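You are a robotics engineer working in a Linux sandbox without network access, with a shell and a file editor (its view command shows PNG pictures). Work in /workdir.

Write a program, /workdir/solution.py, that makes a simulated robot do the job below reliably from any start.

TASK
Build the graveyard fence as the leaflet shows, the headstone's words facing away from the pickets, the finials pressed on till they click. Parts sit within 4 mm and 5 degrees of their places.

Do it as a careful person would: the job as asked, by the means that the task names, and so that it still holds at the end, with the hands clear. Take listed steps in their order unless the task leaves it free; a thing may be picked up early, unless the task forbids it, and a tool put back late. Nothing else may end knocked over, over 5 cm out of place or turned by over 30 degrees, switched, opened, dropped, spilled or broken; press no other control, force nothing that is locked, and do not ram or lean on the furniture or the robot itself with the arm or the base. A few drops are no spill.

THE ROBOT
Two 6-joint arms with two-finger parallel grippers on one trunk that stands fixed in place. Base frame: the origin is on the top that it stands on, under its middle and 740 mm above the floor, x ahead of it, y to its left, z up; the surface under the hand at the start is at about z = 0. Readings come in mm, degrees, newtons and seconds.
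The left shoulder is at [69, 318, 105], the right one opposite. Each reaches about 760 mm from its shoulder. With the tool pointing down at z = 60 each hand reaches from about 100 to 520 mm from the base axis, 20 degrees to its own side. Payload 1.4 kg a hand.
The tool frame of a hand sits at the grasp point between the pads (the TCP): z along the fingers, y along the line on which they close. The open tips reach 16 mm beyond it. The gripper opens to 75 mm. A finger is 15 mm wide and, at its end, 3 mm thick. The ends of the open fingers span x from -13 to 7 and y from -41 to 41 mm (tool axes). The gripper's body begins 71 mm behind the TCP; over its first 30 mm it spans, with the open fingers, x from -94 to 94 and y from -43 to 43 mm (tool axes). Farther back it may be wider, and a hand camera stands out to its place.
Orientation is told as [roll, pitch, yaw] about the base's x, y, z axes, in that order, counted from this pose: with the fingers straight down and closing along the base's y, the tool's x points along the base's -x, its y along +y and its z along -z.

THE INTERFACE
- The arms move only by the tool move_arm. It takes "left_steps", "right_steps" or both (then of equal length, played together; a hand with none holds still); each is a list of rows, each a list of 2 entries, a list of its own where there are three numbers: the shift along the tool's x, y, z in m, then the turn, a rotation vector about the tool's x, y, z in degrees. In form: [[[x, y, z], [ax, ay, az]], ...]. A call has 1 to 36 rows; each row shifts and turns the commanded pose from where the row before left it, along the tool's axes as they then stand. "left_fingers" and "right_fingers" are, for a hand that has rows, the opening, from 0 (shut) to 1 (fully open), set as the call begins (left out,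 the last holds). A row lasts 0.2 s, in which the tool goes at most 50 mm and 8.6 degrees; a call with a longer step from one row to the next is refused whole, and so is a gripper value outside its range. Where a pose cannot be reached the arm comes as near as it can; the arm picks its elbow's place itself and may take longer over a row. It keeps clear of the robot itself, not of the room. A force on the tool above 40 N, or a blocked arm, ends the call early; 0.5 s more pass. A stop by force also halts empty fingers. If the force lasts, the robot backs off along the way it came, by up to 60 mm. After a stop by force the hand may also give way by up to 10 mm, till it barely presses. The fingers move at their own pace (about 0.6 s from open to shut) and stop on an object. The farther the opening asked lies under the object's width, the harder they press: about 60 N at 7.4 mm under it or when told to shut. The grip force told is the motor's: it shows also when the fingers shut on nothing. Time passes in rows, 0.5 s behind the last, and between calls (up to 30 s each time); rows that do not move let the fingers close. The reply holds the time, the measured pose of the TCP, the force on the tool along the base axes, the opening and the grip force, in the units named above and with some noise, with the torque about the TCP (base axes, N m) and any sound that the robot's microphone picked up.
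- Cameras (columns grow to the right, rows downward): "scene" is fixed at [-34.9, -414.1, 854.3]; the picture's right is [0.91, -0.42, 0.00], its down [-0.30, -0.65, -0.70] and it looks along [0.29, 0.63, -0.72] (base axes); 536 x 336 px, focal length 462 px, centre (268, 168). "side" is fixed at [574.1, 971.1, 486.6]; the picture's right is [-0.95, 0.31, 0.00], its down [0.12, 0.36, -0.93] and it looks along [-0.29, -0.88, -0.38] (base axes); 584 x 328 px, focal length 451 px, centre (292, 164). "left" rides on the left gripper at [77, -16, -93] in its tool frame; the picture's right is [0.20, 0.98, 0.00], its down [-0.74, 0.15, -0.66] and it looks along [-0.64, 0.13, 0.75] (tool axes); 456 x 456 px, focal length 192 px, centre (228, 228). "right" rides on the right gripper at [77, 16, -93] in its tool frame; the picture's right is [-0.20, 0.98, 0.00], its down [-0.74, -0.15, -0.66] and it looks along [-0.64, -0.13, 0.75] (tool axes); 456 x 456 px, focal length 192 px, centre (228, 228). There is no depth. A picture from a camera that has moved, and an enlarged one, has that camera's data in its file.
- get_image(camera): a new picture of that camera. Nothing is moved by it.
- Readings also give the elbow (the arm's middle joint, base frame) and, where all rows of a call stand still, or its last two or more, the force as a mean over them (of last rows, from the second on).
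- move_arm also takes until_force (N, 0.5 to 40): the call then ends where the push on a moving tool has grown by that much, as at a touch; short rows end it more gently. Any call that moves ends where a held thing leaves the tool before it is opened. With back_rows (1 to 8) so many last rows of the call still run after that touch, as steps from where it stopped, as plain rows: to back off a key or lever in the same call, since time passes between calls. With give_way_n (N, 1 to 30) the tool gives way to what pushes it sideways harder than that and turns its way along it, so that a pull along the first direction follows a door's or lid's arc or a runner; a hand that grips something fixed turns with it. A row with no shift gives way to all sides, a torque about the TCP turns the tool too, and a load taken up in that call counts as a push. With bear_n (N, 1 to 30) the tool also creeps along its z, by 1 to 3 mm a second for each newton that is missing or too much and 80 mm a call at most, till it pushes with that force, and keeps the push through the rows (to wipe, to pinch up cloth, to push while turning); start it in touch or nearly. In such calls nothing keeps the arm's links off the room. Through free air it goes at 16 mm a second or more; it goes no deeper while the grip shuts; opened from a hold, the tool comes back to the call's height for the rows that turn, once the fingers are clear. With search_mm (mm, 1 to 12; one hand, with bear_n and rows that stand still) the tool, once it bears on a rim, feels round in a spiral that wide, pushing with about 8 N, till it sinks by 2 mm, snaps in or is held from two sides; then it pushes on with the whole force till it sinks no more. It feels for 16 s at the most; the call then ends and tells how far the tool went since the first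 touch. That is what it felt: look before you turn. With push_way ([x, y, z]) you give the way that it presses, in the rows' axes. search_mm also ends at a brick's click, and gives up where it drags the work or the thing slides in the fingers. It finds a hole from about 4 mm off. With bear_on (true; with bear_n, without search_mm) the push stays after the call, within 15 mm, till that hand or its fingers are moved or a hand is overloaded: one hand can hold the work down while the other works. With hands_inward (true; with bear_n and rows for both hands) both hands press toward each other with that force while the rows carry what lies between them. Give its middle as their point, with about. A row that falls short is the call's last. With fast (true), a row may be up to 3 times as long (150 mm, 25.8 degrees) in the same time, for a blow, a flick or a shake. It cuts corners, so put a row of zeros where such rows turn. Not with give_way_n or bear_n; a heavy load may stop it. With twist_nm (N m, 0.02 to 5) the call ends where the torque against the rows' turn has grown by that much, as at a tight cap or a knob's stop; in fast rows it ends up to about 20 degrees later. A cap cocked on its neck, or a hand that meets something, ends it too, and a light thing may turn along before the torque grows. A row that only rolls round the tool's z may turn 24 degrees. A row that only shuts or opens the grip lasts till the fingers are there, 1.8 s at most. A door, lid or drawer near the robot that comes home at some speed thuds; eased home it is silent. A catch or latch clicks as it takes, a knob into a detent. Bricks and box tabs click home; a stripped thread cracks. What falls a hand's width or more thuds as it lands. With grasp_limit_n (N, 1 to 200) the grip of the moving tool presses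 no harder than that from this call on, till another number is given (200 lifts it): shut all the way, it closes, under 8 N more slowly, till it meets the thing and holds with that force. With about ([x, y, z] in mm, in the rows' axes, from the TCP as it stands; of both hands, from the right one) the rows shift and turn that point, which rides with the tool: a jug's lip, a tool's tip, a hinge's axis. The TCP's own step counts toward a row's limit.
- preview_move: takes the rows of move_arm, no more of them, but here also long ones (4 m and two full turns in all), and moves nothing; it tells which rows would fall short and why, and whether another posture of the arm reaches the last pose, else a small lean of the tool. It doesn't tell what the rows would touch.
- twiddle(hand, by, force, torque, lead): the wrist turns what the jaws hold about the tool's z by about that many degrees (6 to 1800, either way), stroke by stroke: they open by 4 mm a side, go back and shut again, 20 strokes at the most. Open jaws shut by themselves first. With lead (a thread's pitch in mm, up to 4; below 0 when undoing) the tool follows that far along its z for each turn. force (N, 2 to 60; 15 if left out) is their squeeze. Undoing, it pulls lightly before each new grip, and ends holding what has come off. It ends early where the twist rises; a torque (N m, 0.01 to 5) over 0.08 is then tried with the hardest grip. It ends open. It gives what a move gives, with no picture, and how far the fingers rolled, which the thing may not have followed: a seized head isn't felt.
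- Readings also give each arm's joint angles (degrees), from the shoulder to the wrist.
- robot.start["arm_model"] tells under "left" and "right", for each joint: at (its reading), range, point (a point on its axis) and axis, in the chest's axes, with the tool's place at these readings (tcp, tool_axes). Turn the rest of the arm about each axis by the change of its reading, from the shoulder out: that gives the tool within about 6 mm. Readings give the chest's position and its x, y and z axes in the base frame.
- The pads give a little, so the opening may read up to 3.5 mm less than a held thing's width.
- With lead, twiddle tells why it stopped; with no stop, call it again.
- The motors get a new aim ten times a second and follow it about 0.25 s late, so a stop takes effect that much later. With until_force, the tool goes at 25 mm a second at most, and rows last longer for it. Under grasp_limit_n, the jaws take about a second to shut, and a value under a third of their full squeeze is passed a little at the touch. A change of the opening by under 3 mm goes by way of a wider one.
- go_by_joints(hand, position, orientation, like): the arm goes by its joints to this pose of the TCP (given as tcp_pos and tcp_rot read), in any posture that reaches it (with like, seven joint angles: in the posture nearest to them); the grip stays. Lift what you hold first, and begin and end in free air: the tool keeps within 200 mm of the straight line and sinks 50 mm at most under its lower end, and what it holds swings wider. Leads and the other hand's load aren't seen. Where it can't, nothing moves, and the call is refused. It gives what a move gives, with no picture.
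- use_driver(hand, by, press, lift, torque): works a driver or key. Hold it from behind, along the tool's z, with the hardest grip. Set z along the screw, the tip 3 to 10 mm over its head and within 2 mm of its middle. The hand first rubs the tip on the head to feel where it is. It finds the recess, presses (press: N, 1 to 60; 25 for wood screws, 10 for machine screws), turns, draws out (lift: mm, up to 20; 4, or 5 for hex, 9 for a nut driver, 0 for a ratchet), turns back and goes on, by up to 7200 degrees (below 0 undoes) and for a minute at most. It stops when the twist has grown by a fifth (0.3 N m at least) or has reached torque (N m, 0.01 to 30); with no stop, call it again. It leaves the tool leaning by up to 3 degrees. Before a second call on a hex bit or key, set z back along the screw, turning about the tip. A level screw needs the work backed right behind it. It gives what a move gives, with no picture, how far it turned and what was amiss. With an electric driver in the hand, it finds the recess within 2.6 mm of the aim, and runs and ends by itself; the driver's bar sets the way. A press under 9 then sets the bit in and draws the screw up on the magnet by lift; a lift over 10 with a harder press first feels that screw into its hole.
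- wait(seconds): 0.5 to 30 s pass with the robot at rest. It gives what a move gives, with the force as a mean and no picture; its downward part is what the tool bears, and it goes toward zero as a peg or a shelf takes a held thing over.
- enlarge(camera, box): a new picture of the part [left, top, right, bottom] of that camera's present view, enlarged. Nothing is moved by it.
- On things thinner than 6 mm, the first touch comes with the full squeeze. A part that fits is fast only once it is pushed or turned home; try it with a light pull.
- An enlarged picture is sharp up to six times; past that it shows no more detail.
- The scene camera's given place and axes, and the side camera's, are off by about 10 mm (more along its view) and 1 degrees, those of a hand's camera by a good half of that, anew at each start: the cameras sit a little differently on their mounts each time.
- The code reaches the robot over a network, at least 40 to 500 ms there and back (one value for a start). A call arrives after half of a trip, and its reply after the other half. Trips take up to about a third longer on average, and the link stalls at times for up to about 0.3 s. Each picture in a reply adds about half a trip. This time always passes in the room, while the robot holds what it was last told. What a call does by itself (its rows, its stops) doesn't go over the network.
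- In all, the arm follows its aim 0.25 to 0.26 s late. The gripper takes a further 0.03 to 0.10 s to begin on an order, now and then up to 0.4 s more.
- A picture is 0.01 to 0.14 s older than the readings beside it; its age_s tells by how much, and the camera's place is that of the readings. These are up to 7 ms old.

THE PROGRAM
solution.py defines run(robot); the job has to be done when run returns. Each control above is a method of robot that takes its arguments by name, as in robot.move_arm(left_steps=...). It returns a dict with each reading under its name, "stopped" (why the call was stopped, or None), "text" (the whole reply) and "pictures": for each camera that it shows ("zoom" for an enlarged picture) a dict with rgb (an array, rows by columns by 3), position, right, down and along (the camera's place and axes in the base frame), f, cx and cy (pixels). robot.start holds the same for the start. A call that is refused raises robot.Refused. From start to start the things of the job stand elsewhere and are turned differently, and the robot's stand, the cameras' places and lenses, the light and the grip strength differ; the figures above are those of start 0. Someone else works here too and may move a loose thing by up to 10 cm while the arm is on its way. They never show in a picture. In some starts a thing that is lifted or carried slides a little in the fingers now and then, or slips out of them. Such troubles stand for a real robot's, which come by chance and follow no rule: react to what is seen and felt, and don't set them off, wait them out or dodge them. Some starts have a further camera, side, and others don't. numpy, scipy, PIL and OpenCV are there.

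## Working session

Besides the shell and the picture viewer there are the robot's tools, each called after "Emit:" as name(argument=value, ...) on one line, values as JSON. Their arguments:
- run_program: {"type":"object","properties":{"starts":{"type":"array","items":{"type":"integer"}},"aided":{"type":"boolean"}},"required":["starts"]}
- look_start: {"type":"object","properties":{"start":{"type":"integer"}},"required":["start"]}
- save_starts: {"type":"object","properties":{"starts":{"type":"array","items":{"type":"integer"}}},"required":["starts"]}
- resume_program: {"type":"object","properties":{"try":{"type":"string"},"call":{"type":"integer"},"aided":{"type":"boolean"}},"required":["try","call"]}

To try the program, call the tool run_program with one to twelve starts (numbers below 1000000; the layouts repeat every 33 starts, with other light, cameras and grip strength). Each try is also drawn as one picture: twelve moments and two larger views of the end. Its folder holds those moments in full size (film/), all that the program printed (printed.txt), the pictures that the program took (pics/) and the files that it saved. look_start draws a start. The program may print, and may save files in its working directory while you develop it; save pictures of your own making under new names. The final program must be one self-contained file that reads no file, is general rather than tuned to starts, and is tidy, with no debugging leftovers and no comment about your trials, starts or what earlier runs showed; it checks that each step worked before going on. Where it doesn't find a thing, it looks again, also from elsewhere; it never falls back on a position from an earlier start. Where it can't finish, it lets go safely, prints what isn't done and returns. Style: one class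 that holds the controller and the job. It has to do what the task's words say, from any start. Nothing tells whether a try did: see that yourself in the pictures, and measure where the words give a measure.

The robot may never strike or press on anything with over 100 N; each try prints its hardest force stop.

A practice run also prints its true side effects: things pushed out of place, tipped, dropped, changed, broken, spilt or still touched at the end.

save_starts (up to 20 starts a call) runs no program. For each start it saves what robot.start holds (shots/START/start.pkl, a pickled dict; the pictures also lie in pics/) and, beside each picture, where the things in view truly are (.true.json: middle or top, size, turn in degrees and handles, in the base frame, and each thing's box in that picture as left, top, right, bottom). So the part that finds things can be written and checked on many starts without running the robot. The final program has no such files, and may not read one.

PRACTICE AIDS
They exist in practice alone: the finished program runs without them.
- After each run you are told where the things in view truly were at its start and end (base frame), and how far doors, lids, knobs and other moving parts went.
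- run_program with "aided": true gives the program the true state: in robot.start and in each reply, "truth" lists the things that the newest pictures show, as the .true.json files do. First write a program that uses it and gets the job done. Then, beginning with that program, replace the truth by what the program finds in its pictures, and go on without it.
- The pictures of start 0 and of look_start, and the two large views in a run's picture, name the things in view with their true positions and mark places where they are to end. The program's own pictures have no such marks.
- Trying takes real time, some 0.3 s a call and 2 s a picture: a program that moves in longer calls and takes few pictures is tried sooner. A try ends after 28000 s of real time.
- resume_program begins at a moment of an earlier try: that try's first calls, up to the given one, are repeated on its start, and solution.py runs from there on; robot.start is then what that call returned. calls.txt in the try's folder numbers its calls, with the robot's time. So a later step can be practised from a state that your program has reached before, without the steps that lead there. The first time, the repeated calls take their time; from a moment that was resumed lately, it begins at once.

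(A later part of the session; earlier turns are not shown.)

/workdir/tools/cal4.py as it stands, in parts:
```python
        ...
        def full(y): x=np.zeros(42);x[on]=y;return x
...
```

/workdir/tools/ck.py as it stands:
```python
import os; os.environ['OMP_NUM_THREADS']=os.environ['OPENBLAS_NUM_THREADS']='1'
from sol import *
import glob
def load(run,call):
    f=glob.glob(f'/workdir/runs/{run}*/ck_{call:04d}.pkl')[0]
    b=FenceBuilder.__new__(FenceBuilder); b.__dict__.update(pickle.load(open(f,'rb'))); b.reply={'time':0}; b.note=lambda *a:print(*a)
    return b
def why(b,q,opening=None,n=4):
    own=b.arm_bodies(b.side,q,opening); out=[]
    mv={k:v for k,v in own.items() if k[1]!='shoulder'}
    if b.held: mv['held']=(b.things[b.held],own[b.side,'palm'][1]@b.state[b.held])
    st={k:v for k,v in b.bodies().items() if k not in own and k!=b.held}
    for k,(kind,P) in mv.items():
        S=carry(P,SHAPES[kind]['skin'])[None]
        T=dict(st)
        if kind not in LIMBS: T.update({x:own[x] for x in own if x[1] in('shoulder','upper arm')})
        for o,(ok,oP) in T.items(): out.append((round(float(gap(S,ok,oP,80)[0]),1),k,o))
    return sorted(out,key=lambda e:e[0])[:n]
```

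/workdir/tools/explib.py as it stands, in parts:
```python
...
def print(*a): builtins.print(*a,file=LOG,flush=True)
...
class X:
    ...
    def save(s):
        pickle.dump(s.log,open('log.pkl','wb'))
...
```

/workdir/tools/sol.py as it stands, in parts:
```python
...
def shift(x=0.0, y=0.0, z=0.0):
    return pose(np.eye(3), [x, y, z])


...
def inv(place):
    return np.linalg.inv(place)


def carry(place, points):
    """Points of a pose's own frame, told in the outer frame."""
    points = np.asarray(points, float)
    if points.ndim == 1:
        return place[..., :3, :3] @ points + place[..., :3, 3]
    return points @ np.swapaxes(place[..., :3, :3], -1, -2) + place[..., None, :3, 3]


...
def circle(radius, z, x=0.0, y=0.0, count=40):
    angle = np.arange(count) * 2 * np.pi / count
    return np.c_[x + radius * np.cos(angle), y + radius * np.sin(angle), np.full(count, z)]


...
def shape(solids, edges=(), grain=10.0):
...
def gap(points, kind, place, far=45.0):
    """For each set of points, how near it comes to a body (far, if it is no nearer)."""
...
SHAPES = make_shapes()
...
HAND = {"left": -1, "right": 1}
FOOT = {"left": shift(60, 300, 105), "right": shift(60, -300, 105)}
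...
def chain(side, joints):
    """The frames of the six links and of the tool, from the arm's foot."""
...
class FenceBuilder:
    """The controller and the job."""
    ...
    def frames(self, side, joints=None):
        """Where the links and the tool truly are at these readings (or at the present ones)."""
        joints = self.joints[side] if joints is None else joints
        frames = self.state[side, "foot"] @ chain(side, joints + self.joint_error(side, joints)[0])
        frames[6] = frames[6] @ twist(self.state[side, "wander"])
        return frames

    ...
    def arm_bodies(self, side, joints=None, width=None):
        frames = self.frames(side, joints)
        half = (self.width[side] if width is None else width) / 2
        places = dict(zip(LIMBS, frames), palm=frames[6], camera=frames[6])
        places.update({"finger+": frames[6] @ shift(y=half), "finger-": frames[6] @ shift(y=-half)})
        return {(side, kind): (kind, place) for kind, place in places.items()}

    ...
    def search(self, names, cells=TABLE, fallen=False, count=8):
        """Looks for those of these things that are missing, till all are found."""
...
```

Emit:
run_program(starts=[23,6], aided=true)

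```text
start 23: the program ran to its end; ended at 271 s after 904 calls; force stops 0; side effects: none; picture: runs/013_start23/film.png
truly, at the start (base frame, mm): short picket middle [222.0, 553.0, 74.0], turned -90.0 degrees; tall picket middle [278.0, 553.0, 89.0], turned -90.0 degrees; tall picket middle [278.0, 497.0, 89.0], turned -90.0 degrees; short picket middle [222.0, 497.0, 74.0], turned -90.0 degrees; fence cross rail middle [391.0, 299.0, 6.0], turned 104.0 degrees; small headstone middle [330.0, 115.0, 44.0], turned -90.0 degrees; finial middle [252.0, 30.0, 24.0], turned -114.0 degrees; finial middle [111.0, 11.0, 24.0], turned -109.0 degrees; finial middle [27.0, 166.0, 24.0], turned -32.0 degrees; finial middle [158.0, 343.0, 24.0], turned 47.0 degrees; bat body middle [257.0, -235.0, 42.0], turned -180.0 degrees; fence leaflet middle [602.0, 318.0, 133.0], turned -90.0 degrees; bat leaflet middle [614.0, -235.0, 133.0], turned -90.0 degrees; right bat wing middle [234.0, -76.0, 8.0], turned 180.0 degrees; bat head middle [312.0, -23.0, 25.0], turned -150.0 degrees
truly, at the end (base frame, mm): short picket middle [222.0, 553.0, 74.0], turned -90.0 degrees; tall picket middle [278.0, 553.0, 89.0], turned -90.0 degrees; tall picket middle [278.0, 497.0, 89.0], turned -90.0 degrees; short picket middle [222.0, 497.0, 74.0], turned -90.0 degrees; fence cross rail middle [391.0, 299.0, 6.0], turned 104.0 degrees; small headstone middle [330.0, 115.0, 44.0], turned -90.0 degrees; finial middle [252.0, 30.0, 24.0], turned -114.0 degrees; finial middle [111.0, 11.0, 24.0], turned -109.0 degrees; finial middle [27.0, 166.0, 24.0], turned -32.0 degrees; finial middle [158.0, 343.0, 24.0], turned 47.0 degrees

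start 6: the program ran to its end; ended at 84 s after 904 calls; force stops 0; side effects: none; picture: runs/013_start6/film.png
truly, at the start (base frame, mm): short picket middle [222.0, 453.0, 74.0], turned -90.0 degrees; tall picket middle [278.0, 453.0, 89.0], turned -90.0 degrees; tall picket middle [278.0, 397.0, 89.0], turned -90.0 degrees; short picket middle [222.0, 397.0, 74.0], turned -90.0 degrees; fence cross rail middle [228.0, 524.0, 6.0], turned 8.0 degrees; small headstone middle [330.0, 15.0, 44.0], turned -90.0 degrees; finial middle [122.0, 217.0, 24.0], turned -15.0 degrees; finial middle [112.0, 78.0, 24.0], turned 145.0 degrees; finial middle [380.0, 210.0, 24.0], turned 36.0 degrees; finial middle [407.0, -60.0, 24.0], turned -41.0 degrees; bat body middle [257.0, -335.0, 42.0], turned -180.0 degrees; bat leaflet middle [614.0, -335.0, 133.0], turned -90.0 degrees; bat head middle [312.0, -123.0, 25.0], turned -150.0 degrees; right bat wing middle [234.0, -176.0, 8.0], turned 180.0 degrees
truly, at the end (base frame, mm): short picket middle [222.0, 453.0, 74.0], turned -90.0 degrees; tall picket middle [278.0, 453.0, 89.0], turned -90.0 degrees; tall picket middle [278.0, 397.0, 89.0], turned -90.0 degrees; short picket middle [222.0, 397.0, 74.0], turned -90.0 degrees; fence cross rail middle [228.0, 524.0, 6.0], turned 8.0 degrees; small headstone middle [330.0, 15.0, 44.0], turned -90.0 degrees; finial middle [122.0, 217.0, 24.0], turned -15.0 degrees; finial middle [112.0, 78.0, 24.0], turned 145.0 degrees; finial middle [380.0, 210.0, 24.0], turned 36.0 degrees; finial middle [407.0, -60.0, 24.0], turned -41.0 degrees
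```

```bash
cd /workdir; cat > /tmp/d.py <<'EOF'
from ck import *
import re,collections
from PIL import Image, ImageDraw
D=[]
for s in (23,6):
    out,J=pickle.load(open(f'../runs/013_start{s}/pv.pkl','rb'))
    class R: start=pickle.load(open(f'../shots/{s}/start.pkl','rb'))
    b=FenceBuilder(R); b.joints=dict(J)
    for sd in HAND: b.state[sd,'sag']=np.zeros(6)
    for side,q,t in out:
        b.side=side
        m=re.search(r'row ([\d, ]+) \(row \d+: ([^;]*);',t)
        bad=bool(m) and m.group(1).endswith('16')
        D.append((side,q,bad,m.group(2) if m else t[:30],why(b,q,46,40),b.frames(side,q)[6]))
pickle.dump(D,open('/tmp/D.pkl','wb'))
print(collections.Counter((d[0],d[2],d[3]) for d in D))
for side in HAND:
    for lo in range(-30,80,8):
        S=[d for d in D if d[0]==side and lo<=d[4][0][0]<lo+8]
        print(side,lo,len(S),sum(d[2] for d in S), collections.Counter((d[4][0][1][1],d[4][0][2][1] if d[4][0][2]!='mast' else 'mast') for d in S if d[2]).most_common(3))
im=Image.new('RGB',(1400,900),'white');dr=ImageDraw.Draw(im)
for d in D:
    x,y,z=d[5][:3,3];ox=50+(700 if d[0]=='right' else 0)
    u,v=ox+x*2.6,1050-y*2.6
    dr.ellipse([u-3,v-3,u+3,v+3],fill='red' if d[2] else 'green')
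for ox in (50,750): dr.ellipse([ox+8*2.6,1050-352*2.6,ox+112*2.6,1050-248*2.6],outline='black')
im.save('../v/a.png')
EOF
tools/py /tmp/d.py
```

```text
Counter({('left', True, "the arm would meet the robot's body"): 886, ('left', False, 'every row is in reach'): 585, ('right', False, 'every row is in reach'): 168, ('right', True, "the arm would meet the robot's body"): 133, ('right', True, 'the arm would meet the other arm'): 24, ('left', False, "the arm would meet the robot's body"): 4})
left -30 115 96 [(('camera', 'upper arm'), 52), (('finger-', 'upper arm'), 14), (('finger+', 'upper arm'), 11)]
left -22 189 165 [(('camera', 'upper arm'), 57), (('finger+', 'upper arm'), 37), (('palm', 'upper arm'), 27)]
left -14 239 179 [(('palm', 'upper arm'), 52), (('camera', 'upper arm'), 44), (('finger-', 'upper arm'), 38)]
left -6 249 99 [(('finger-', 'upper arm'), 30), (('camera', 'upper arm'), 25), (('finger+', 'upper arm'), 15)]
left 2 180 47 [(('finger-', 'upper arm'), 15), (('camera', 'upper arm'), 10), (('finger+', 'upper arm'), 7)]
left 10 123 33 [(('camera', 'upper arm'), 8), (('finger+', 'upper arm'), 6), (('finger-', 'mast'), 6)]
left 18 78 25 [(('finger+', 'upper arm'), 7), (('camera', 'upper arm'), 6), (('finger-', 'mast'), 5)]
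left 26 47 12 [(('finger+', 'mast'), 4), (('camera', 'upper arm'), 3), (('finger-', 'upper arm'), 3)]
left 34 22 6 [(('finger+', 'upper arm'), 4), (('finger+', 'mast'), 1), (('camera', 'upper arm'), 1)]
left 42 7 2 [(('finger+', 'upper arm'), 1), (('camera', 'upper arm'), 1)]
left 50 2 0 []
left 58 0 0 []
left 66 0 0 []
left 74 0 0 []
right -30 5 5 [(('camera', 'mast'), 2), (('finger+', 'shoulder'), 1), (('finger-', 'shoulder'), 1)]
right -22 20 19 [(('camera', 'mast'), 9), (('wrist', 'upper arm'), 3), (('finger+', 'shoulder'), 2)]
right -14 36 27 [(('camera', 'mast'), 8), (('wrist', 'upper arm'), 4), (('forearm', 'mast'), 4)]
right -6 31 21 [(('wrist', 'upper arm'), 6), (('finger+', 'shoulder'), 4), (('finger-', 'mast'), 3)]
right 2 58 29 [(('finger+', 'shoulder'), 10), (('camera', 'mast'), 8), (('wrist', 'upper arm'), 3)]
right 10 60 22 [(('finger+', 'shoulder'), 5), (('wrist', 'upper arm'), 4), (('camera', 'mast'), 4)]
right 18 51 14 [(('wrist', 'upper arm'), 6), (('finger+', 'shoulder'), 2), (('forearm', 'mast'), 2)]
right 26 33 9 [(('forearm', 'mast'), 2), (('wrist', 'upper arm'), 2), (('wrist', 'shoulder'), 2)]
right 34 11 1 [(('wrist', 'upper arm'), 1)]
right 42 9 4 [(('wrist', 'upper arm'), 3), (('forearm', 'mast'), 1)]
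right 50 2 1 [(('wrist', 'shoulder'), 1)]
right 58 4 1 [(('wrist', 'upper arm'), 1)]
right 66 1 0 []
right 74 0 0 []
```

View /workdir/v/a.png

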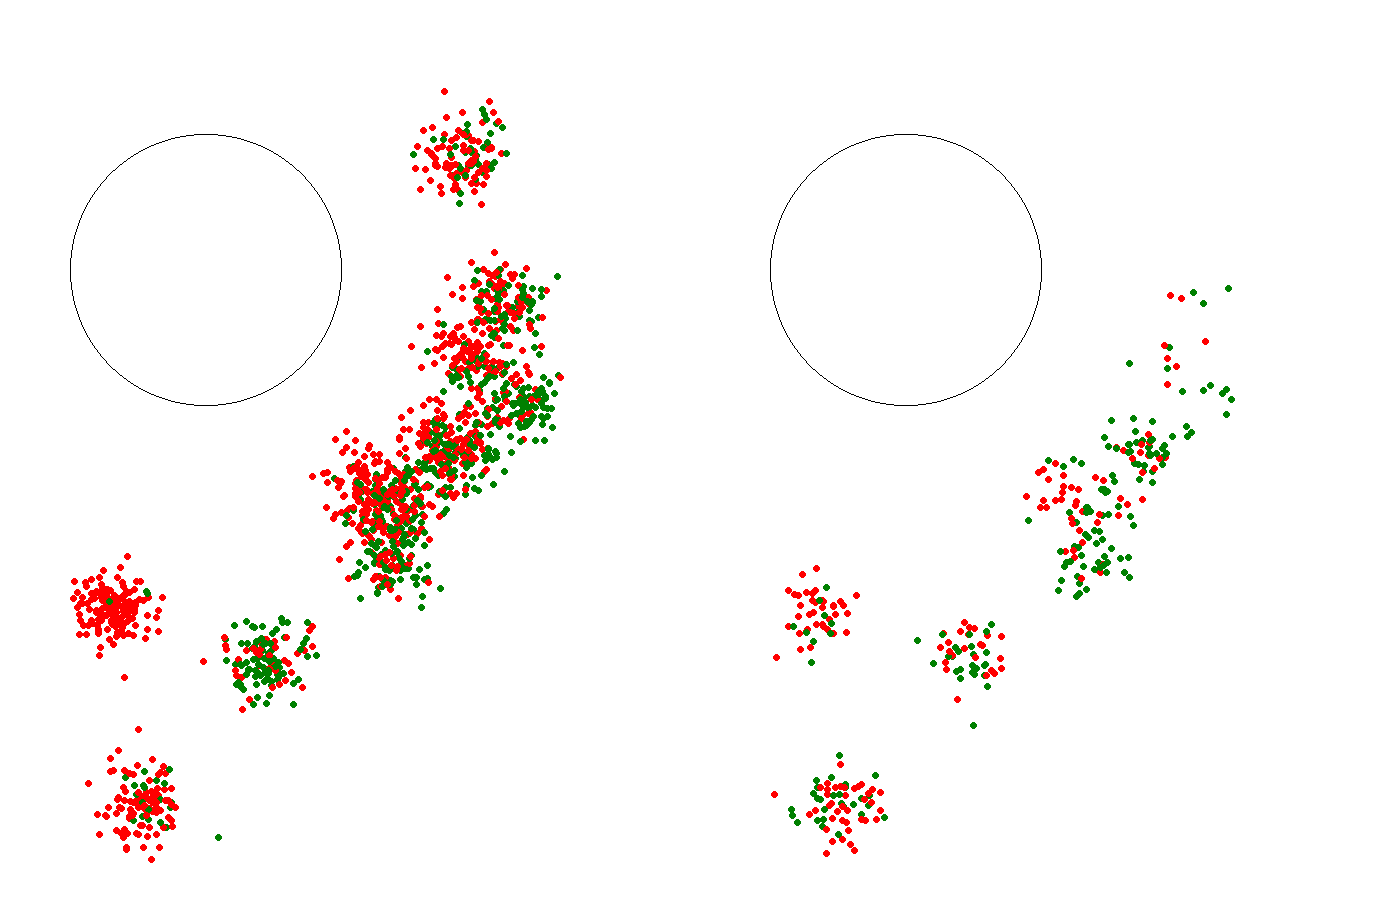

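```bash
cd /workdir; cat > /tmp/e.py <<'EOF'
from ck import *
from PIL import Image, ImageDraw
D=pickle.load(open('/tmp/D.pkl','rb'))
class R: start=pickle.load(open(f'../shots/6/start.pkl','rb'))
b=FenceBuilder(R)
for sd in HAND: b.state[sd,'sag']=np.zeros(6)
def pts(d,kinds):
    own=b.arm_bodies(d[0],d[1],46)
    return np.concatenate([carry(P,SHAPES[k]['skin']) for k,P in own.values() if k in kinds])
K=('palm','finger+','finger-','wrist','forearm')
G=np.concatenate([pts(d,K) for d in D if not d[2]]);B=np.concatenate([pts(d,K) for d in D if d[2]])
C=np.concatenate([pts(d,('camera',)) for d in D if not d[2]])
W=440;H=520
im=np.full((2*H,4*W,3),255,np.uint8)
for i,(z0,z1) in enumerate([(0,25),(25,50),(50,75),(75,100),(100,130),(130,160),(160,200),(200,260)]):
    t=im[i//4*H:i//4*H+H,i%4*W:i%4*W+W]
    for P,c in((B,(255,150,150)),(C,(100,100,255)),(G,(0,130,0))):
        p=P[(P[:,2]>z0)&(P[:,2]<z1)];u=(p[:,0]+140).astype(int);v=(470-p[:,1]).astype(int);k=(u>=0)&(u<W-1)&(v>=0)&(v<H-1)
        for a in(0,1):
            for e in(0,1): t[v[k]+a,u[k]+e]=c
    t2=t.copy();cv2.circle(t2,(200,170),52,(0,0,0));cv2.circle(t2,(140,470),50,(0,0,0));cv2.line(t2,(140,0),(140,H),(0,0,0));cv2.putText(t2,f'z {z0}-{z1}',(5,20),0,.6,(0,0,0));cv2.rectangle(t2,(0,0),(W-1,H-1),(0,0,0));t[:]=t2
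Image.fromarray(im).save('../v/a.png')
for d in D:
    if not d[2] and d[0]=='left' and d[5][0,3]<45 and d[5][1,3]>140: print(d[1],d[5][:3,3])
n=0
for d in D:
    if d[2] and d[0]=='left' and d[4][0][0]>25 and n<14: n+=1;print('bad',d[1],d[5][:3,3],d[4][0])
EOF
tools/py /tmp/e.py
```

```text
[140.2 -40.7 141.7  75.6 130.2  85.6] [ 22.9 172.7  88.4]
[110.1 -32.1 137.3  71.6 110.4  62. ] [ 37.3 175.5  78.1]
[ 92.  -32.3 138.1  66.8  91.3  30.9] [ 37.1 176.2  75.3]
bad [ 87.7 -12.7 137.3  67.1  85.4  66.6] [ 11.9 165.4  44.7] (34.0, ('left', 'finger+'), ('left', 'upper arm'))
bad [ 86.1  -6.  138.5  63.9  87.6  56.1] [ 24.9 174.7  24.2] (31.0, ('left', 'camera'), ('left', 'upper arm'))
bad [ 90.2 -15.4 134.1  63.6  64.1 -91.5] [ 26.3 115.2  51.8] (32.0, ('left', 'finger+'), 'mast')
bad [ 89.  -10.8 126.1  79.3  90.7  54.9] [ 28.3 167.2  87.2] (40.0, ('left', 'finger+'), ('left', 'upper arm'))
bad [ 85.5 -11.5 140.4  63.8  94.5  75.8] [ 41.1 166.5  21.6] (30.0, ('left', 'finger+'), ('left', 'upper arm'))
bad [135.1   5.2 132.4  72.7 104.1 -47.3] [ 30.9 169.4  46.1] (31.0, ('left', 'finger-'), ('left', 'upper arm'))
bad [ 79.4 -17.6 143.9  56.8 105.4  69.5] [ 91.1 158.6  16. ] (27.0, ('left', 'camera'), ('left', 'upper arm'))
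bad [ 98.8 -20.7 136.   70.5  96.7  81.2] [ 14.7 163.2  59.1] (34.0, ('left', 'finger+'), ('left', 'upper arm'))
bad [ 87.9 -21.6 146.9  46.3  67.  -89.5] [ 42.4 106.8  15.9] (28.0, ('left', 'finger+'), 'mast')
bad [ 109.5  -25.   136.4   61.1   94.6 -101.5] [46.8 94.5 77.8] (33.0, ('left', 'finger+'), 'mast')
bad [136.9 -13.8 136.8  67.1 117.4 -88.4] [ 23.4 107.2  80. ] (38.0, ('left', 'finger+'), 'mast')
bad [112.6 -32.8 141.   62.  119.5  95.4] [ 34.  123.1  71.2] (43.0, ('left', 'finger+'), ('left', 'upper arm'))
bad [ 91.2 -12.  136.5  64.7  93.3  61.3] [ 28.1 159.4  38.2] (39.0, ('left', 'camera'), ('left', 'upper arm'))
bad [ 94.8 -23.4 131.1  73.6  97.3  63.9] [ 30.2 160.   86.6] (37.0, ('left', 'finger+'), ('left', 'upper arm'))
```

View /workdir/v/a.png

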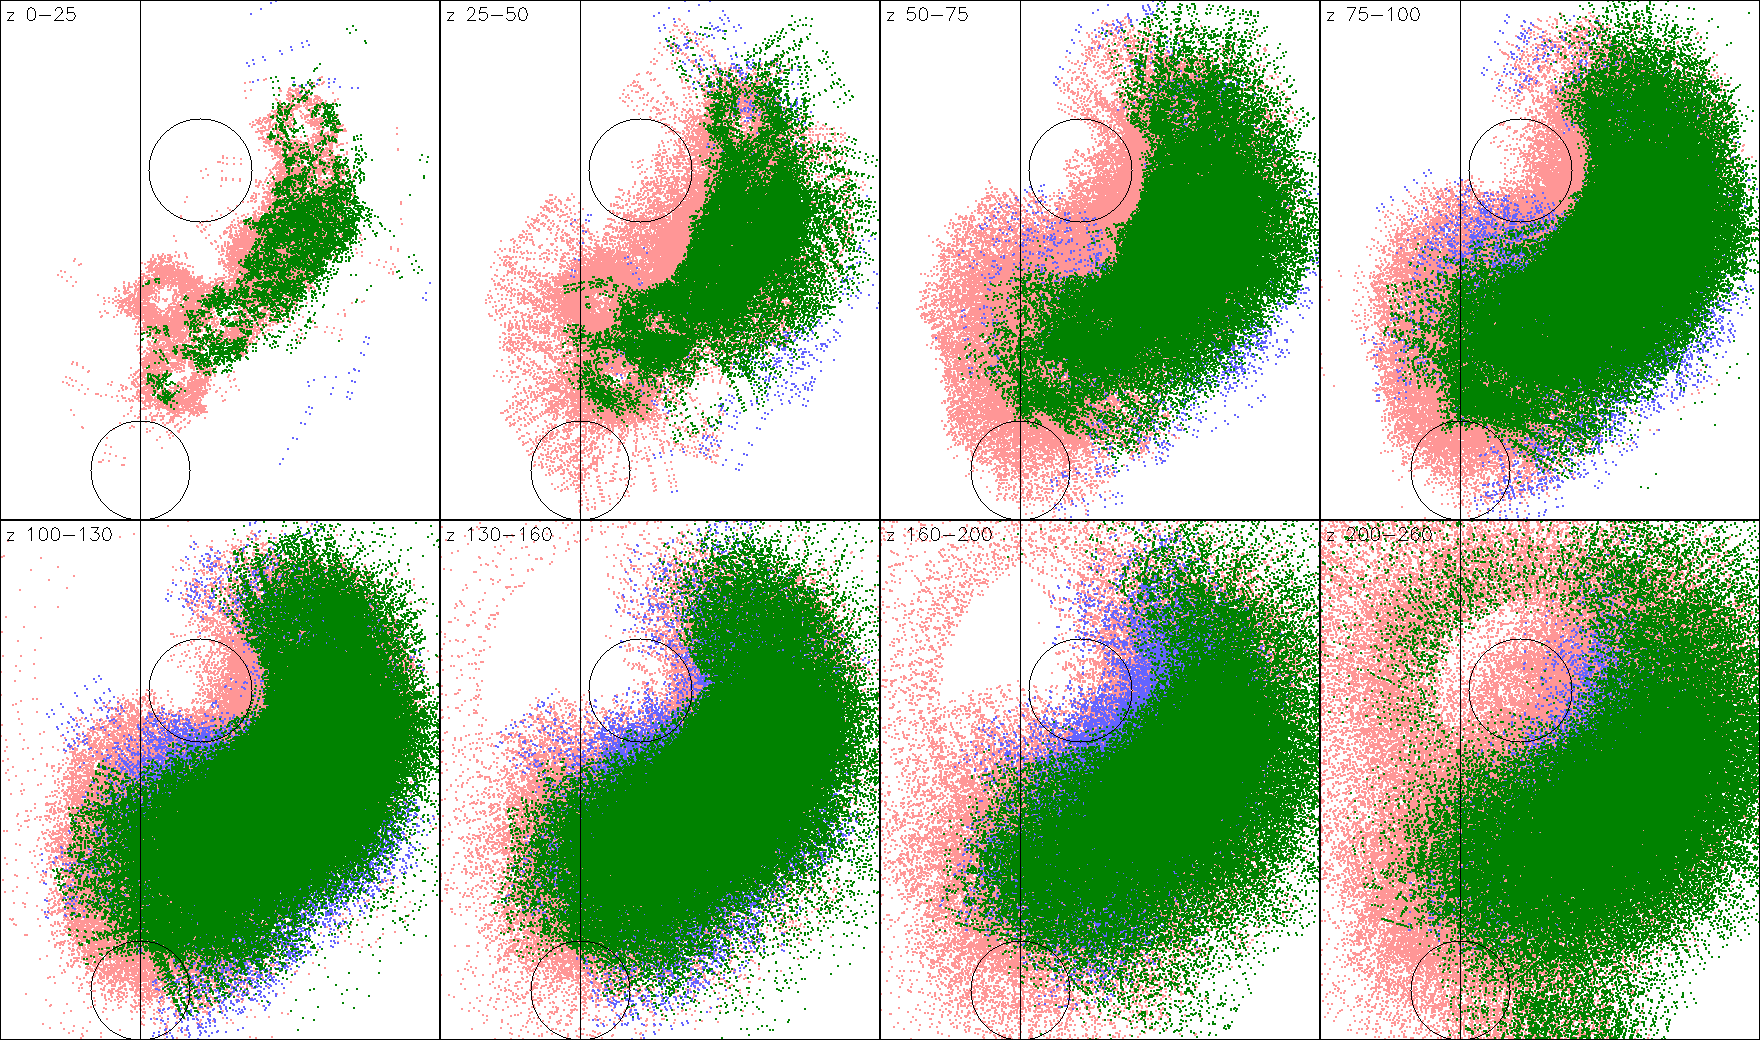

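```bash
cd /workdir; cat > /tmp/f.py <<'EOF'
from ck import *
import re
from scipy.optimize import minimize
from PIL import Image
class R: start=pickle.load(open(f'../shots/6/start.pkl','rb'))
b=FenceBuilder(R)
for sd in HAND: b.state[sd,'sag']=np.zeros(6)
D=[]
for s in (23,6):
    out,J=pickle.load(open(f'../runs/013_start{s}/pv.pkl','rb'))
    for side,q,t in out:
        m=re.search(r'row ([\d, ]+) \(row (\d+): ([^;]*);',t)
        if m and (int(m.group(2))<=10 or 'other arm' in m.group(3)): continue
        own=b.arm_bodies(side,q,46)
        P={k:carry(p,SHAPES[k]['skin']) for k,p in own.values()}
        H=np.concatenate([P[k] for k in('palm','finger+','finger-')])
        gm=min(gap(P[k][None],'mast',shift())[0] for k in('palm','finger+','finger-','wrist','forearm'))
        D.append((side,q,bool(m),H,carry(inv(own[side,'upper arm'][1]),H),carry(inv(own[side,'shoulder'][1]),H),gm,gap(P['camera'][None],*own[side,'upper arm'])[0]))
for lo in range(-20,45,5): print('mast',lo,[sum(d[2]==v for d in D if lo<=d[6]<lo+5) for v in(0,1)],end=';')
D=[d for d in D if d[6]>20]
print();
for lo in range(-30,20,5): print('cam',lo,[sum(d[2]==v for d in D if lo<=d[7]<lo+5) for v in(0,1)],end=';')
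y=np.array([d[2] for d in D]);H=np.array([d[3] for d in D],np.float32)-np.float32([60,300,0]);U=np.array([d[4] for d in D],np.float32);S=np.array([d[5] for d in D],np.float32)
pickle.dump((y,H,U,S,[d[:2] for d in D]),open('/tmp/E.pkl','wb'))
print(len(y),y.sum(),H.shape)
im=np.full((600,1800,3),255,np.uint8)
def plot(i,fn,ox,oy):
    for v,c in((1,(255,150,150)),(0,(0,130,0))):
        a,e=fn(y==v);u=(a*2.5+ox).astype(int);w=(oy-e*2.5).astype(int);k=(u>=0)&(u<599)&(w>=0)&(w<599)
        for p in(0,1):
            for r in(0,1): im[w[k]+p,i*600+u[k]+r]=c
    for g in range(-300,300,20):
        if 0<=g*2.5+ox<600: im[:,int(i*600+g*2.5+ox)]=0 if g==0 else 170
        if 0<=oy-g*2.5<600: im[int(oy-g*2.5),i*600:i*600+600]=0 if g==0 else 170
def f0(k):
    p=H[k].reshape(-1,3);p=p[(abs(p[:,1])<90)&(abs(p[:,1])>60)];return p[:,0],p[:,2]
def f1(k):
    p=H[k].reshape(-1,3);p=p[abs(p[:,0])<35];return -p[:,1],p[:,2]
def f2(k):
    p=S[k].reshape(-1,3);p=p[abs(p[:,1])<20];return p[:,0],p[:,2]+105
for i,f in enumerate((f0,f1,f2)): plot(i,f,50,580)
Image.fromarray(im).save('../v/a.png')
EOF
tools/py /tmp/f.py
```

```text
mast -20 [0, 2];mast -15 [0, 8];mast -10 [0, 7];mast -5 [0, 7];mast 0 [3, 9];mast 5 [5, 3];mast 10 [7, 11];mast 15 [13, 5];mast 20 [10, 11];mast 25 [7, 6];mast 30 [11, 13];mast 35 [9, 13];mast 40 [7, 10];
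cam -30 [11, 33];cam -25 [14, 34];cam -20 [15, 32];cam -15 [34, 44];cam -10 [31, 32];cam -5 [43, 45];cam 0 [46, 35];cam 5 [53, 32];cam 10 [38, 39];cam 15 [34, 33];1484 759 (1484, 1086, 3)
```

View /workdir/v/a.png

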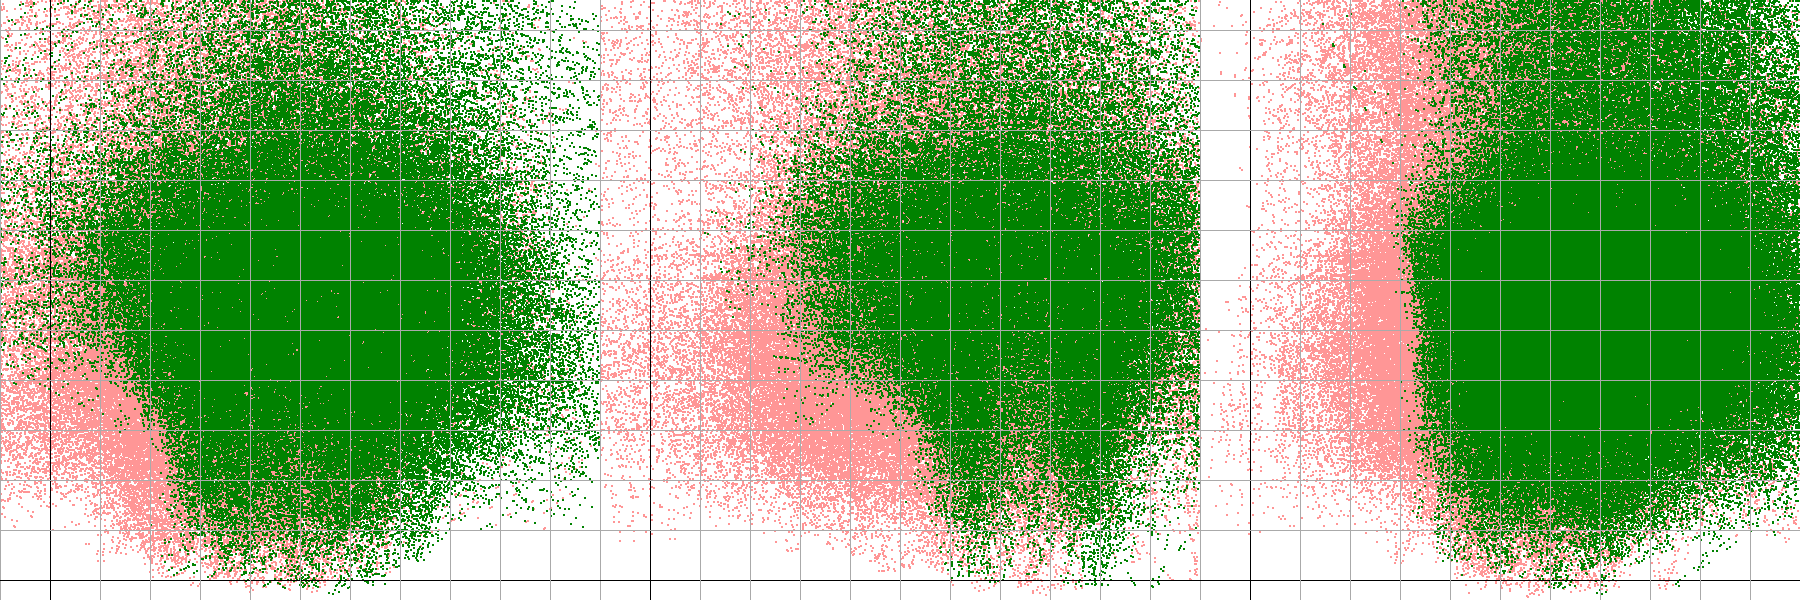

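```bash
cd /workdir; cat > /tmp/g.py <<'EOF'
from ck import *
from scipy.optimize import minimize
y,H,U,S,Q=pickle.load(open('/tmp/E.pkl','rb'))
left=np.array([q[0]=='left' for q in Q])
T=np.array([FOOT[s]@chain(s,q)[6] for s,q in Q]);T=shift(-60,-300,0)@T
F=np.array([chain('left',q if s=='left' else [-81,-8,82,69,85,0]) for s,q in Q]);F=shift(z=105)@F
# hand points in tool frame
loc=carry(inv(T[0]),H[0]);grp=np.where(loc[:,2]>-20,0,np.where(loc[:,2]>-56,1,np.where(loc[:,2]>-85,2,3)))
def cap(P,a,b):
    d=(b-a);t=(((P-a[:,None])*d[:,None]).sum(2)/(d*d).sum(1)[:,None]).clip(0,1);return np.linalg.norm(P-a[:,None]-t[...,None]*d[:,None],axis=2)
k=np.random.default_rng(0).permutation(H.shape[1])[:1086];H=H[:,k];grp=grp[k];U=U[:,k]
def dist(p,split=False):
    L,zc,rA,rB,hB,rC,rD,g1,g2,g3=p;g=np.float32([0,g1,g2,g3])[grp]*G
    A=np.sqrt(H[...,0]**2+(abs(H[...,1])-L).clip(0)**2+(H[...,2]-zc).clip(0)**2)-rA
    B=np.sqrt(H[...,0]**2+H[...,1]**2+(H[...,2]-hB).clip(0)**2)-rB
    C=np.where(left[:,None],np.sqrt(U[...,0]**2+U[...,1]**2+(-U[...,2]).clip(0)**2)-rC,99)
    Dd=np.where(left[:,None],np.sqrt(U[...,0]**2+(abs(U[...,1])-25).clip(0)**2+U[...,2]**2)-rD,99)
    r=np.array([(X-g).min(1) for X in(A,B,C,Dd)])
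    return r if split else r.min(0)
def loss(p): d=dist(np.float32(p));return np.logaddexp(0,np.where(y,d,-d)/2).mean()
for G in (0,1):
    r=minimize(loss,[65,30,50,60,120,35,40,0,0,0],method='Powell',options=dict(xtol=.5,ftol=1e-3,maxfev=500));d=dist(r.x)
    print(r.x,r.fun,((d<0)!=y).mean(),np.bincount(dist(r.x,1).argmin(0)[y]))
    print([(lo,int((~y&(d>=lo)&(d<lo+3)).sum()),int((y&(d>=lo)&(d<lo+3)).sum())) for lo in range(-15,24,3)])
EOF
time tools/py /tmp/g.py
```

```text
[81.8 41.2 47.7 87.3 10.9 35.  46.8  0.   0.   0. ] 1.5327321 0.2634770889487871 [288 118   0 353]
[(-15, 5, 59), (-12, 24, 46), (-9, 41, 46), (-6, 57, 48), (-3, 64, 41), (0, 78, 27), (3, 81, 20), (6, 54, 21), (9, 60, 20), (12, 56, 22), (15, 29, 16), (18, 36, 9), (21, 36, 11)]
[79.5 42.4 48.  82.4 26.2 35.  41.6 -4.1 -8.3 47.4] 1.3808247 0.24123989218328842 [251  60   3 445]
[(-15, 9, 46), (-12, 13, 40), (-9, 35, 45), (-6, 39, 44), (-3, 64, 39), (0, 68, 34), (3, 60, 26), (6, 65, 20), (9, 71, 17), (12, 61, 14), (15, 44, 11), (18, 37, 15), (21, 36, 8)]
real	0m27.194s
user	0m23.747s
sys	0m3.106s
```

```bash
cd /workdir; sed -i 's/^for G in (0,1):/G=0\nfor G in ():/' /tmp/g.py; cat >> /tmp/g.py <<'EOF'
d=dist([65,35,45,60,120,30,38,0,0,0])
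print([(lo,int((~y&(d>=lo)&(d<lo+4)).sum()),int((y&(d>=lo)&(d<lo+4)).sum())) for lo in range(-16,50,4)])
for i in np.flatnonzero(y&(d>24))[:26]: print(Q[i][0][0],Q[i][1],T[i,:3,3],round(d[i]),'cam',carry(T[i],[85,0,-102]))
q=np.array([a[1] for a in Q]);m=(d>4)&left
for j in range(6):
    e=np.percentile(q[m,j],np.linspace(0,100,9));print(j,[(round(a),round(y[m&(q[:,j]>=a)&(q[:,j]<=c)].mean(),2).item()) for a,c in zip(e,e[1:])])
EOF
tools/py /tmp/g.py
```

```text
[(-16, 1, 54), (-12, 1, 62), (-8, 7, 70), (-4, 19, 57), (0, 41, 65), (4, 85, 42), (8, 105, 26), (12, 82, 35), (16, 87, 35), (20, 72, 20), (24, 48, 20), (28, 43, 18), (32, 38, 17), (36, 18, 17), (40, 12, 8), (44, 14, 7), (48, 12, 10)]
r [81.7 24.1 91.1 61.3 81.8 95.6] [  -9.6 -201.    64.2] 66 cam [ -77.9 -189.6  177.5]
l [ 94.2 -50.5 160.3  26.9  92.3  10. ] [ -15.8 -200.    41.7] 47 cam [-25.  -68.5  58. ]
r [ 98.1  25.7  89.5  55.5 114.2  38.7] [ -11.5 -211.4   53.9] 62 cam [ -90.2 -300.3  113.4]
l [ 24.9 -39.  141.9  65.4  86.7  -0.4] [ 97.6 -55.5  70.1] 37 cam [  6.1  -5.9 152.5]
l [ 78.7 -34.1 139.4  65.2 110.6  22.3] [  66.3 -111.8   77.9] 34 cam [-16.5 -35.2 147.8]
l [ 80.1 -24.3 140.4  54.8  88.8  -2.8] [  24.7 -150.4   47.6] 38 cam [ 13.9 -50.9 134.8]
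l [ 18.9 -20.2 145.8  59.7  89.5 -12.4] [ 95.3 -24.3  23.7] 27 cam [ 32.2  17.5 132.8]
l [ 23.  -13.2 140.8  64.   84.1 -32.9] [ 99.9 -35.1  30.5] 26 cam [ 75.4  36.5 139.6]
l [ 33.4 -33.1 148.2  56.6  95.6   9.7] [101.  -55.8  32.8] 37 cam [  6.3 -22.5 119.7]
l [ 29.1 -14.1 137.3  63.6  82.  -11.7] [ 99.9 -72.1  43.8] 35 cam [ 53.1 -10.3 151.6]
l [-15.8 -29.2 142.4  66.1  91.8 -11.8] [92.4 40.8 53.7] 26 cam [  7.2  31.6 155.1]
l [ 29.6 -31.9 142.7  62.4  94.  -29.7] [121.8 -30.8  56.9] 26 cam [ 64.5  41.9 152.1]
l [-38.1 -24.1 140.7  68.4  75.8  -8.5] [95.4 30.9 57.8] 31 cam [ 13.1  13.7 160.6]
r [93.2 22.9 92.3 53.3 97.  32.2] [ -24.6 -219.1   53.5] 67 cam [ -76.8 -311.7  133. ]
r [93.9 18.8 95.6 49.2 98.4 48.2] [ -34.6 -207.9   66.6] 73 cam [-106.6 -293.1  138.5]
l [ 28.3 -45.4 140.1  67.6  90.9 -16.8] [107.7 -40.5  88.6] 25 cam [ 22.9  31.3 161.3]
l [ 45.3 -21.5 138.3  64.8  93.  -17.3] [ 99.9 -70.1  55.6] 30 cam [ 59.   -0.5 161. ]
l [ 86.7 -11.9 138.6  54.5  87.3 -15.4] [  12.7 -149.7   25.3] 29 cam [ 35.3 -68.5 127.9]
l [ 25.1 -27.2 139.6  67.2  77.  -18.5] [ 88.5 -67.7  62.5] 26 cam [ 35.8  11.4 155.2]
l [ 97.5 -17.  137.6  58.1  99.1 -19.2] [  20.7 -152.    47.7] 24 cam [ 42.9 -71.5 150.9]
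l [ 25.2 -23.5 136.4  70.2  87.  -24.4] [104.2 -38.5  68.6] 32 cam [ 56.2  28.6 172.7]
l [ 26.6 -29.6 147.8  56.7 103.4   8.1] [114.2 -20.7  31.6] 42 cam [ 15.9 -11.  120.2]
l [ 82.1 -33.4 153.1  34.7  56.9 -66.4] [ -28.8 -208.8   36.1] 39 cam [  84.2 -143.5   60.1]
l [ 33.7 -18.3 136.8  66.6  78.4   0.2] [ 78.1 -92.4  59.6] 30 cam [ 26.2 -33.6 166.7]
l [ 74.1 -18.5 146.2  45.1  77.2  96.3] [ -21.7 -214.5   29.3] 37 cam [ -80.6 -225.3  147.8]
l [ 79.1 -28.1 135.9  59.8  88.8  -0.7] [  26.8 -154.    76.2] 49 cam [ 10.  -50.2 157.3]
0 [(-72, 0.33), (-3, 0.28), (14, 0.38), (26, 0.23), (39, 0.29), (50, 0.32), (62, 0.23), (75, 0.29)]
1 [(-69, 0.75), (-42, 0.45), (-34, 0.28), (-28, 0.22), (-23, 0.19), (-18, 0.22), (-13, 0.16), (-5, 0.09)]
2 [(115, 0.03), (131, 0.06), (135, 0.27), (138, 0.26), (140, 0.28), (143, 0.28), (146, 0.56), (149, 0.58)]
3 [(27, 0.63), (57, 0.51), (61, 0.38), (64, 0.42), (67, 0.22), (70, 0.09), (73, 0.08), (76, 0.02)]
4 [(45, 0.24), (73, 0.33), (80, 0.37), (84, 0.34), (89, 0.29), (94, 0.31), (99, 0.34), (105, 0.17)]
5 [(-114, 0.08), (-62, 0.15), (-35, 0.63), (-15, 0.76), (1, 0.52), (19, 0.16), (40, 0.02), (67, 0.04)]
```

```bash
cd /workdir; cat > /tmp/g.py <<'EOF'
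from ck import *
from scipy.optimize import minimize
y,H,U,S,Q=pickle.load(open('/tmp/E.pkl','rb'))
left=np.array([q[0]=='left' for q in Q])
T=np.array([FOOT[s]@chain(s,q)[6] for s,q in Q])
gm=np.array([gap(carry(t,SHAPES['camera']['skin'])[None],'mast',shift())[0] for t in T]);T=shift(-60,-300,0)@T
F=np.array([chain('left',q if s=='left' else [-81,-8,82,69,85,0]) for s,q in Q]);F=shift(z=105)@F
m=gm>10;y,H,T,F,left=y[m],H[m],T[m],F[m],left[m];Q=[q for q,k in zip(Q,m) if k]
IU=inv(F[:,1]);U=np.float32(carry(IU,H))
def body(H,U,p):
    L,zc,rA,rB,hB,rC,rD,wD=p[:8]
    A=np.sqrt(H[...,0]**2+(abs(H[...,1])-L).clip(0)**2+(H[...,2]-zc).clip(0)**2)-rA
    B=np.sqrt(H[...,0]**2+H[...,1]**2+(H[...,2]-hB).clip(0)**2)-rB
    C=np.sqrt(U[...,0]**2+U[...,1]**2+(-U[...,2]).clip(0)**2)-rC
    Dd=np.sqrt(U[...,0]**2+(abs(U[...,1])-wD).clip(0)**2+U[...,2]**2)-rD
    return np.array([X.min(1) for X in(A,B,C,Dd)])
def dist(p,split=False):
    c=np.where(left[:,None],[p[9],-p[10],p[11]],[p[9],p[10],p[11]]);c=(np.einsum('nij,nj->ni',T[:,:3,:3],c)+T[:,:3,3])[:,None]
    r=np.r_[body(H,U,p),body(c,carry(IU,c),p)-p[8]]
    return r if split else r.min(0)
def loss(p): d=dist(np.float32(p));return np.minimum(np.logaddexp(0,np.where(y,d,-d)/2),5).mean()
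r=minimize(loss,[65,35,45,60,120,30,40,25,15,85,16,-102],method='Nelder-Mead',options=dict(maxfev=900,adaptive=True));d=dist(r.x)
print(r.x,r.fun,((d<0)!=y).mean(),np.bincount(dist(r.x,1).argmin(0)[y]))
print([(lo,int((~y&(d>=lo)&(d<lo+3)).sum()),int((y&(d>=lo)&(d<lo+3)).sum())) for lo in range(-15,34,3)])
for i in np.flatnonzero(y&(d>9))[:20]: print(Q[i][0][0],Q[i][1],T[i,:3,3],dist(r.x,1)[:,i].round())
EOF
time tools/py /tmp/g.py
```

```text
[  71.6   32.5   47.1   64.4   95.5   34.6   31.9   20.2   16.9   87.    18.2 -106.4] 0.24771096762397965 0.08258774948382656 [152 300   0   0  16 182  81]
[(-15, 4, 58), (-12, 3, 76), (-9, 6, 54), (-6, 11, 51), (-3, 23, 53), (0, 65, 36), (3, 81, 9), (6, 85, 4), (9, 87, 6), (12, 69, 4), (15, 65, 4), (18, 60, 0), (21, 28, 1), (24, 32, 1), (27, 25, 1), (30, 18, 2), (33, 8, 0)]
r [81.7 24.1 91.1 61.3 81.8 95.6] [  -9.6 -201.    64.2] [ 57.  94. 138. 143. 132. 126. 143. 169.]
r [ 97.9  25.1  91.   35.4 112.8  57.5] [ -34.9 -127.7   66.1] [ 11.  40.  55.  83. 145. 167. 212. 210.]
l [ 82.1 -33.4 153.1  34.7  56.9 -66.4] [ -28.8 -208.8   36.1] [32. 72. 83. 82. 35. 67. 87. 82.]
l [ 74.1 -18.5 146.2  45.1  77.2  96.3] [ -21.7 -214.5   29.3] [ 30.  75.  88.  90. 158. 179. 190. 182.]
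r [ 86.8  31.3  73.6  63.4 104.2  91.9] [  23.9 -140.    85. ] [ 17.  46.  80.  92. 108.  91. 113. 131.]
r [103.   43.1  58.7  74.4 132.3  72.3] [ -23.  -139.5   80.6] [ 11.  38.  48.  79. 136. 156. 202. 197.]
r [ 95.8  28.3  89.7  36.6 105.   57.2] [ -40.6 -129.    44.2] [ 10.  18.  53.  65. 142. 166. 212. 209.]
r [ 93.3  30.4  85.7  53.8 125.   91. ] [  33.9 -155.    47.2] [ 17.  52. 100. 102.  73.  98. 147. 143.]
r [96.8 46.1 57.2 70.1 99.6 32.7] [ -49.7 -149.    45.5] [ 27.  15.  57.  59. 159. 182. 222. 227.]
l [ 87.9 -21.6 146.9  46.3  67.  -89.5] [ -17.6 -193.2   15.9] [ 23.  73.  84.  84.  79. 110. 125. 117.]
r [102.5  30.7  82.1  42.8 125.7  38.6] [ -27.7 -129.4   72.9] [ 10.  42.  61.  78. 143. 176. 224. 222.]
l [ 96.6 -32.2 139.6  50.6  81.8 -42.2] [ -16.3 -190.9   75. ] [57. 73. 82. 83. 57. 33. 45. 36.]
r [81.8 48.5 53.6 79.7 65.9 80.4] [ -41.4 -133.3   79.8] [ 11.  24.  65.  70. 139. 104.  95. 141.]
r [87.4 41.2 61.  77.3 85.3 95.9] [ -36.5 -145.4   74.7] [ 16.  40.  78.  90. 132. 104. 115. 138.]
r [ 95.9  40.9  63.5  68.2 132.5  61.4] [  36.8 -140.9   78.3] [ 15.  30.  49.  69.  95. 124. 172. 171.]
l [ 97.7 -31.2 147.3  38.6  86.5 -32.3] [ -13.3 -199.4   42.9] [47. 81. 90. 92. 17. 13. 27. 18.]
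r [103.7  41.8  59.4  78.1 129.9 105.9] [ -37.2 -132.6   84.2] [ 15.  44.  75.  97. 134. 131. 172. 165.]
l [125.  -11.  137.9  69.1 112.8 -59. ] [  11.9 -156.1   66.7] [ 14.  43.  55.  49. 126. 105. 100. 109.]
r [84.7 27.1 86.3 52.  96.  87.5] [  15.4 -150.8   61.2] [  9.  53.  97. 102. 107. 103. 132. 146.]
l [102.1 -25.9 133.1  51.8  95.6 -16.7] [ -14.3 -203.9   89.9] [ 83. 106. 114. 116.  62.  24.  31.  32.]
real	0m25.567s
user	0m25.235s
sys	0m0.323s
```

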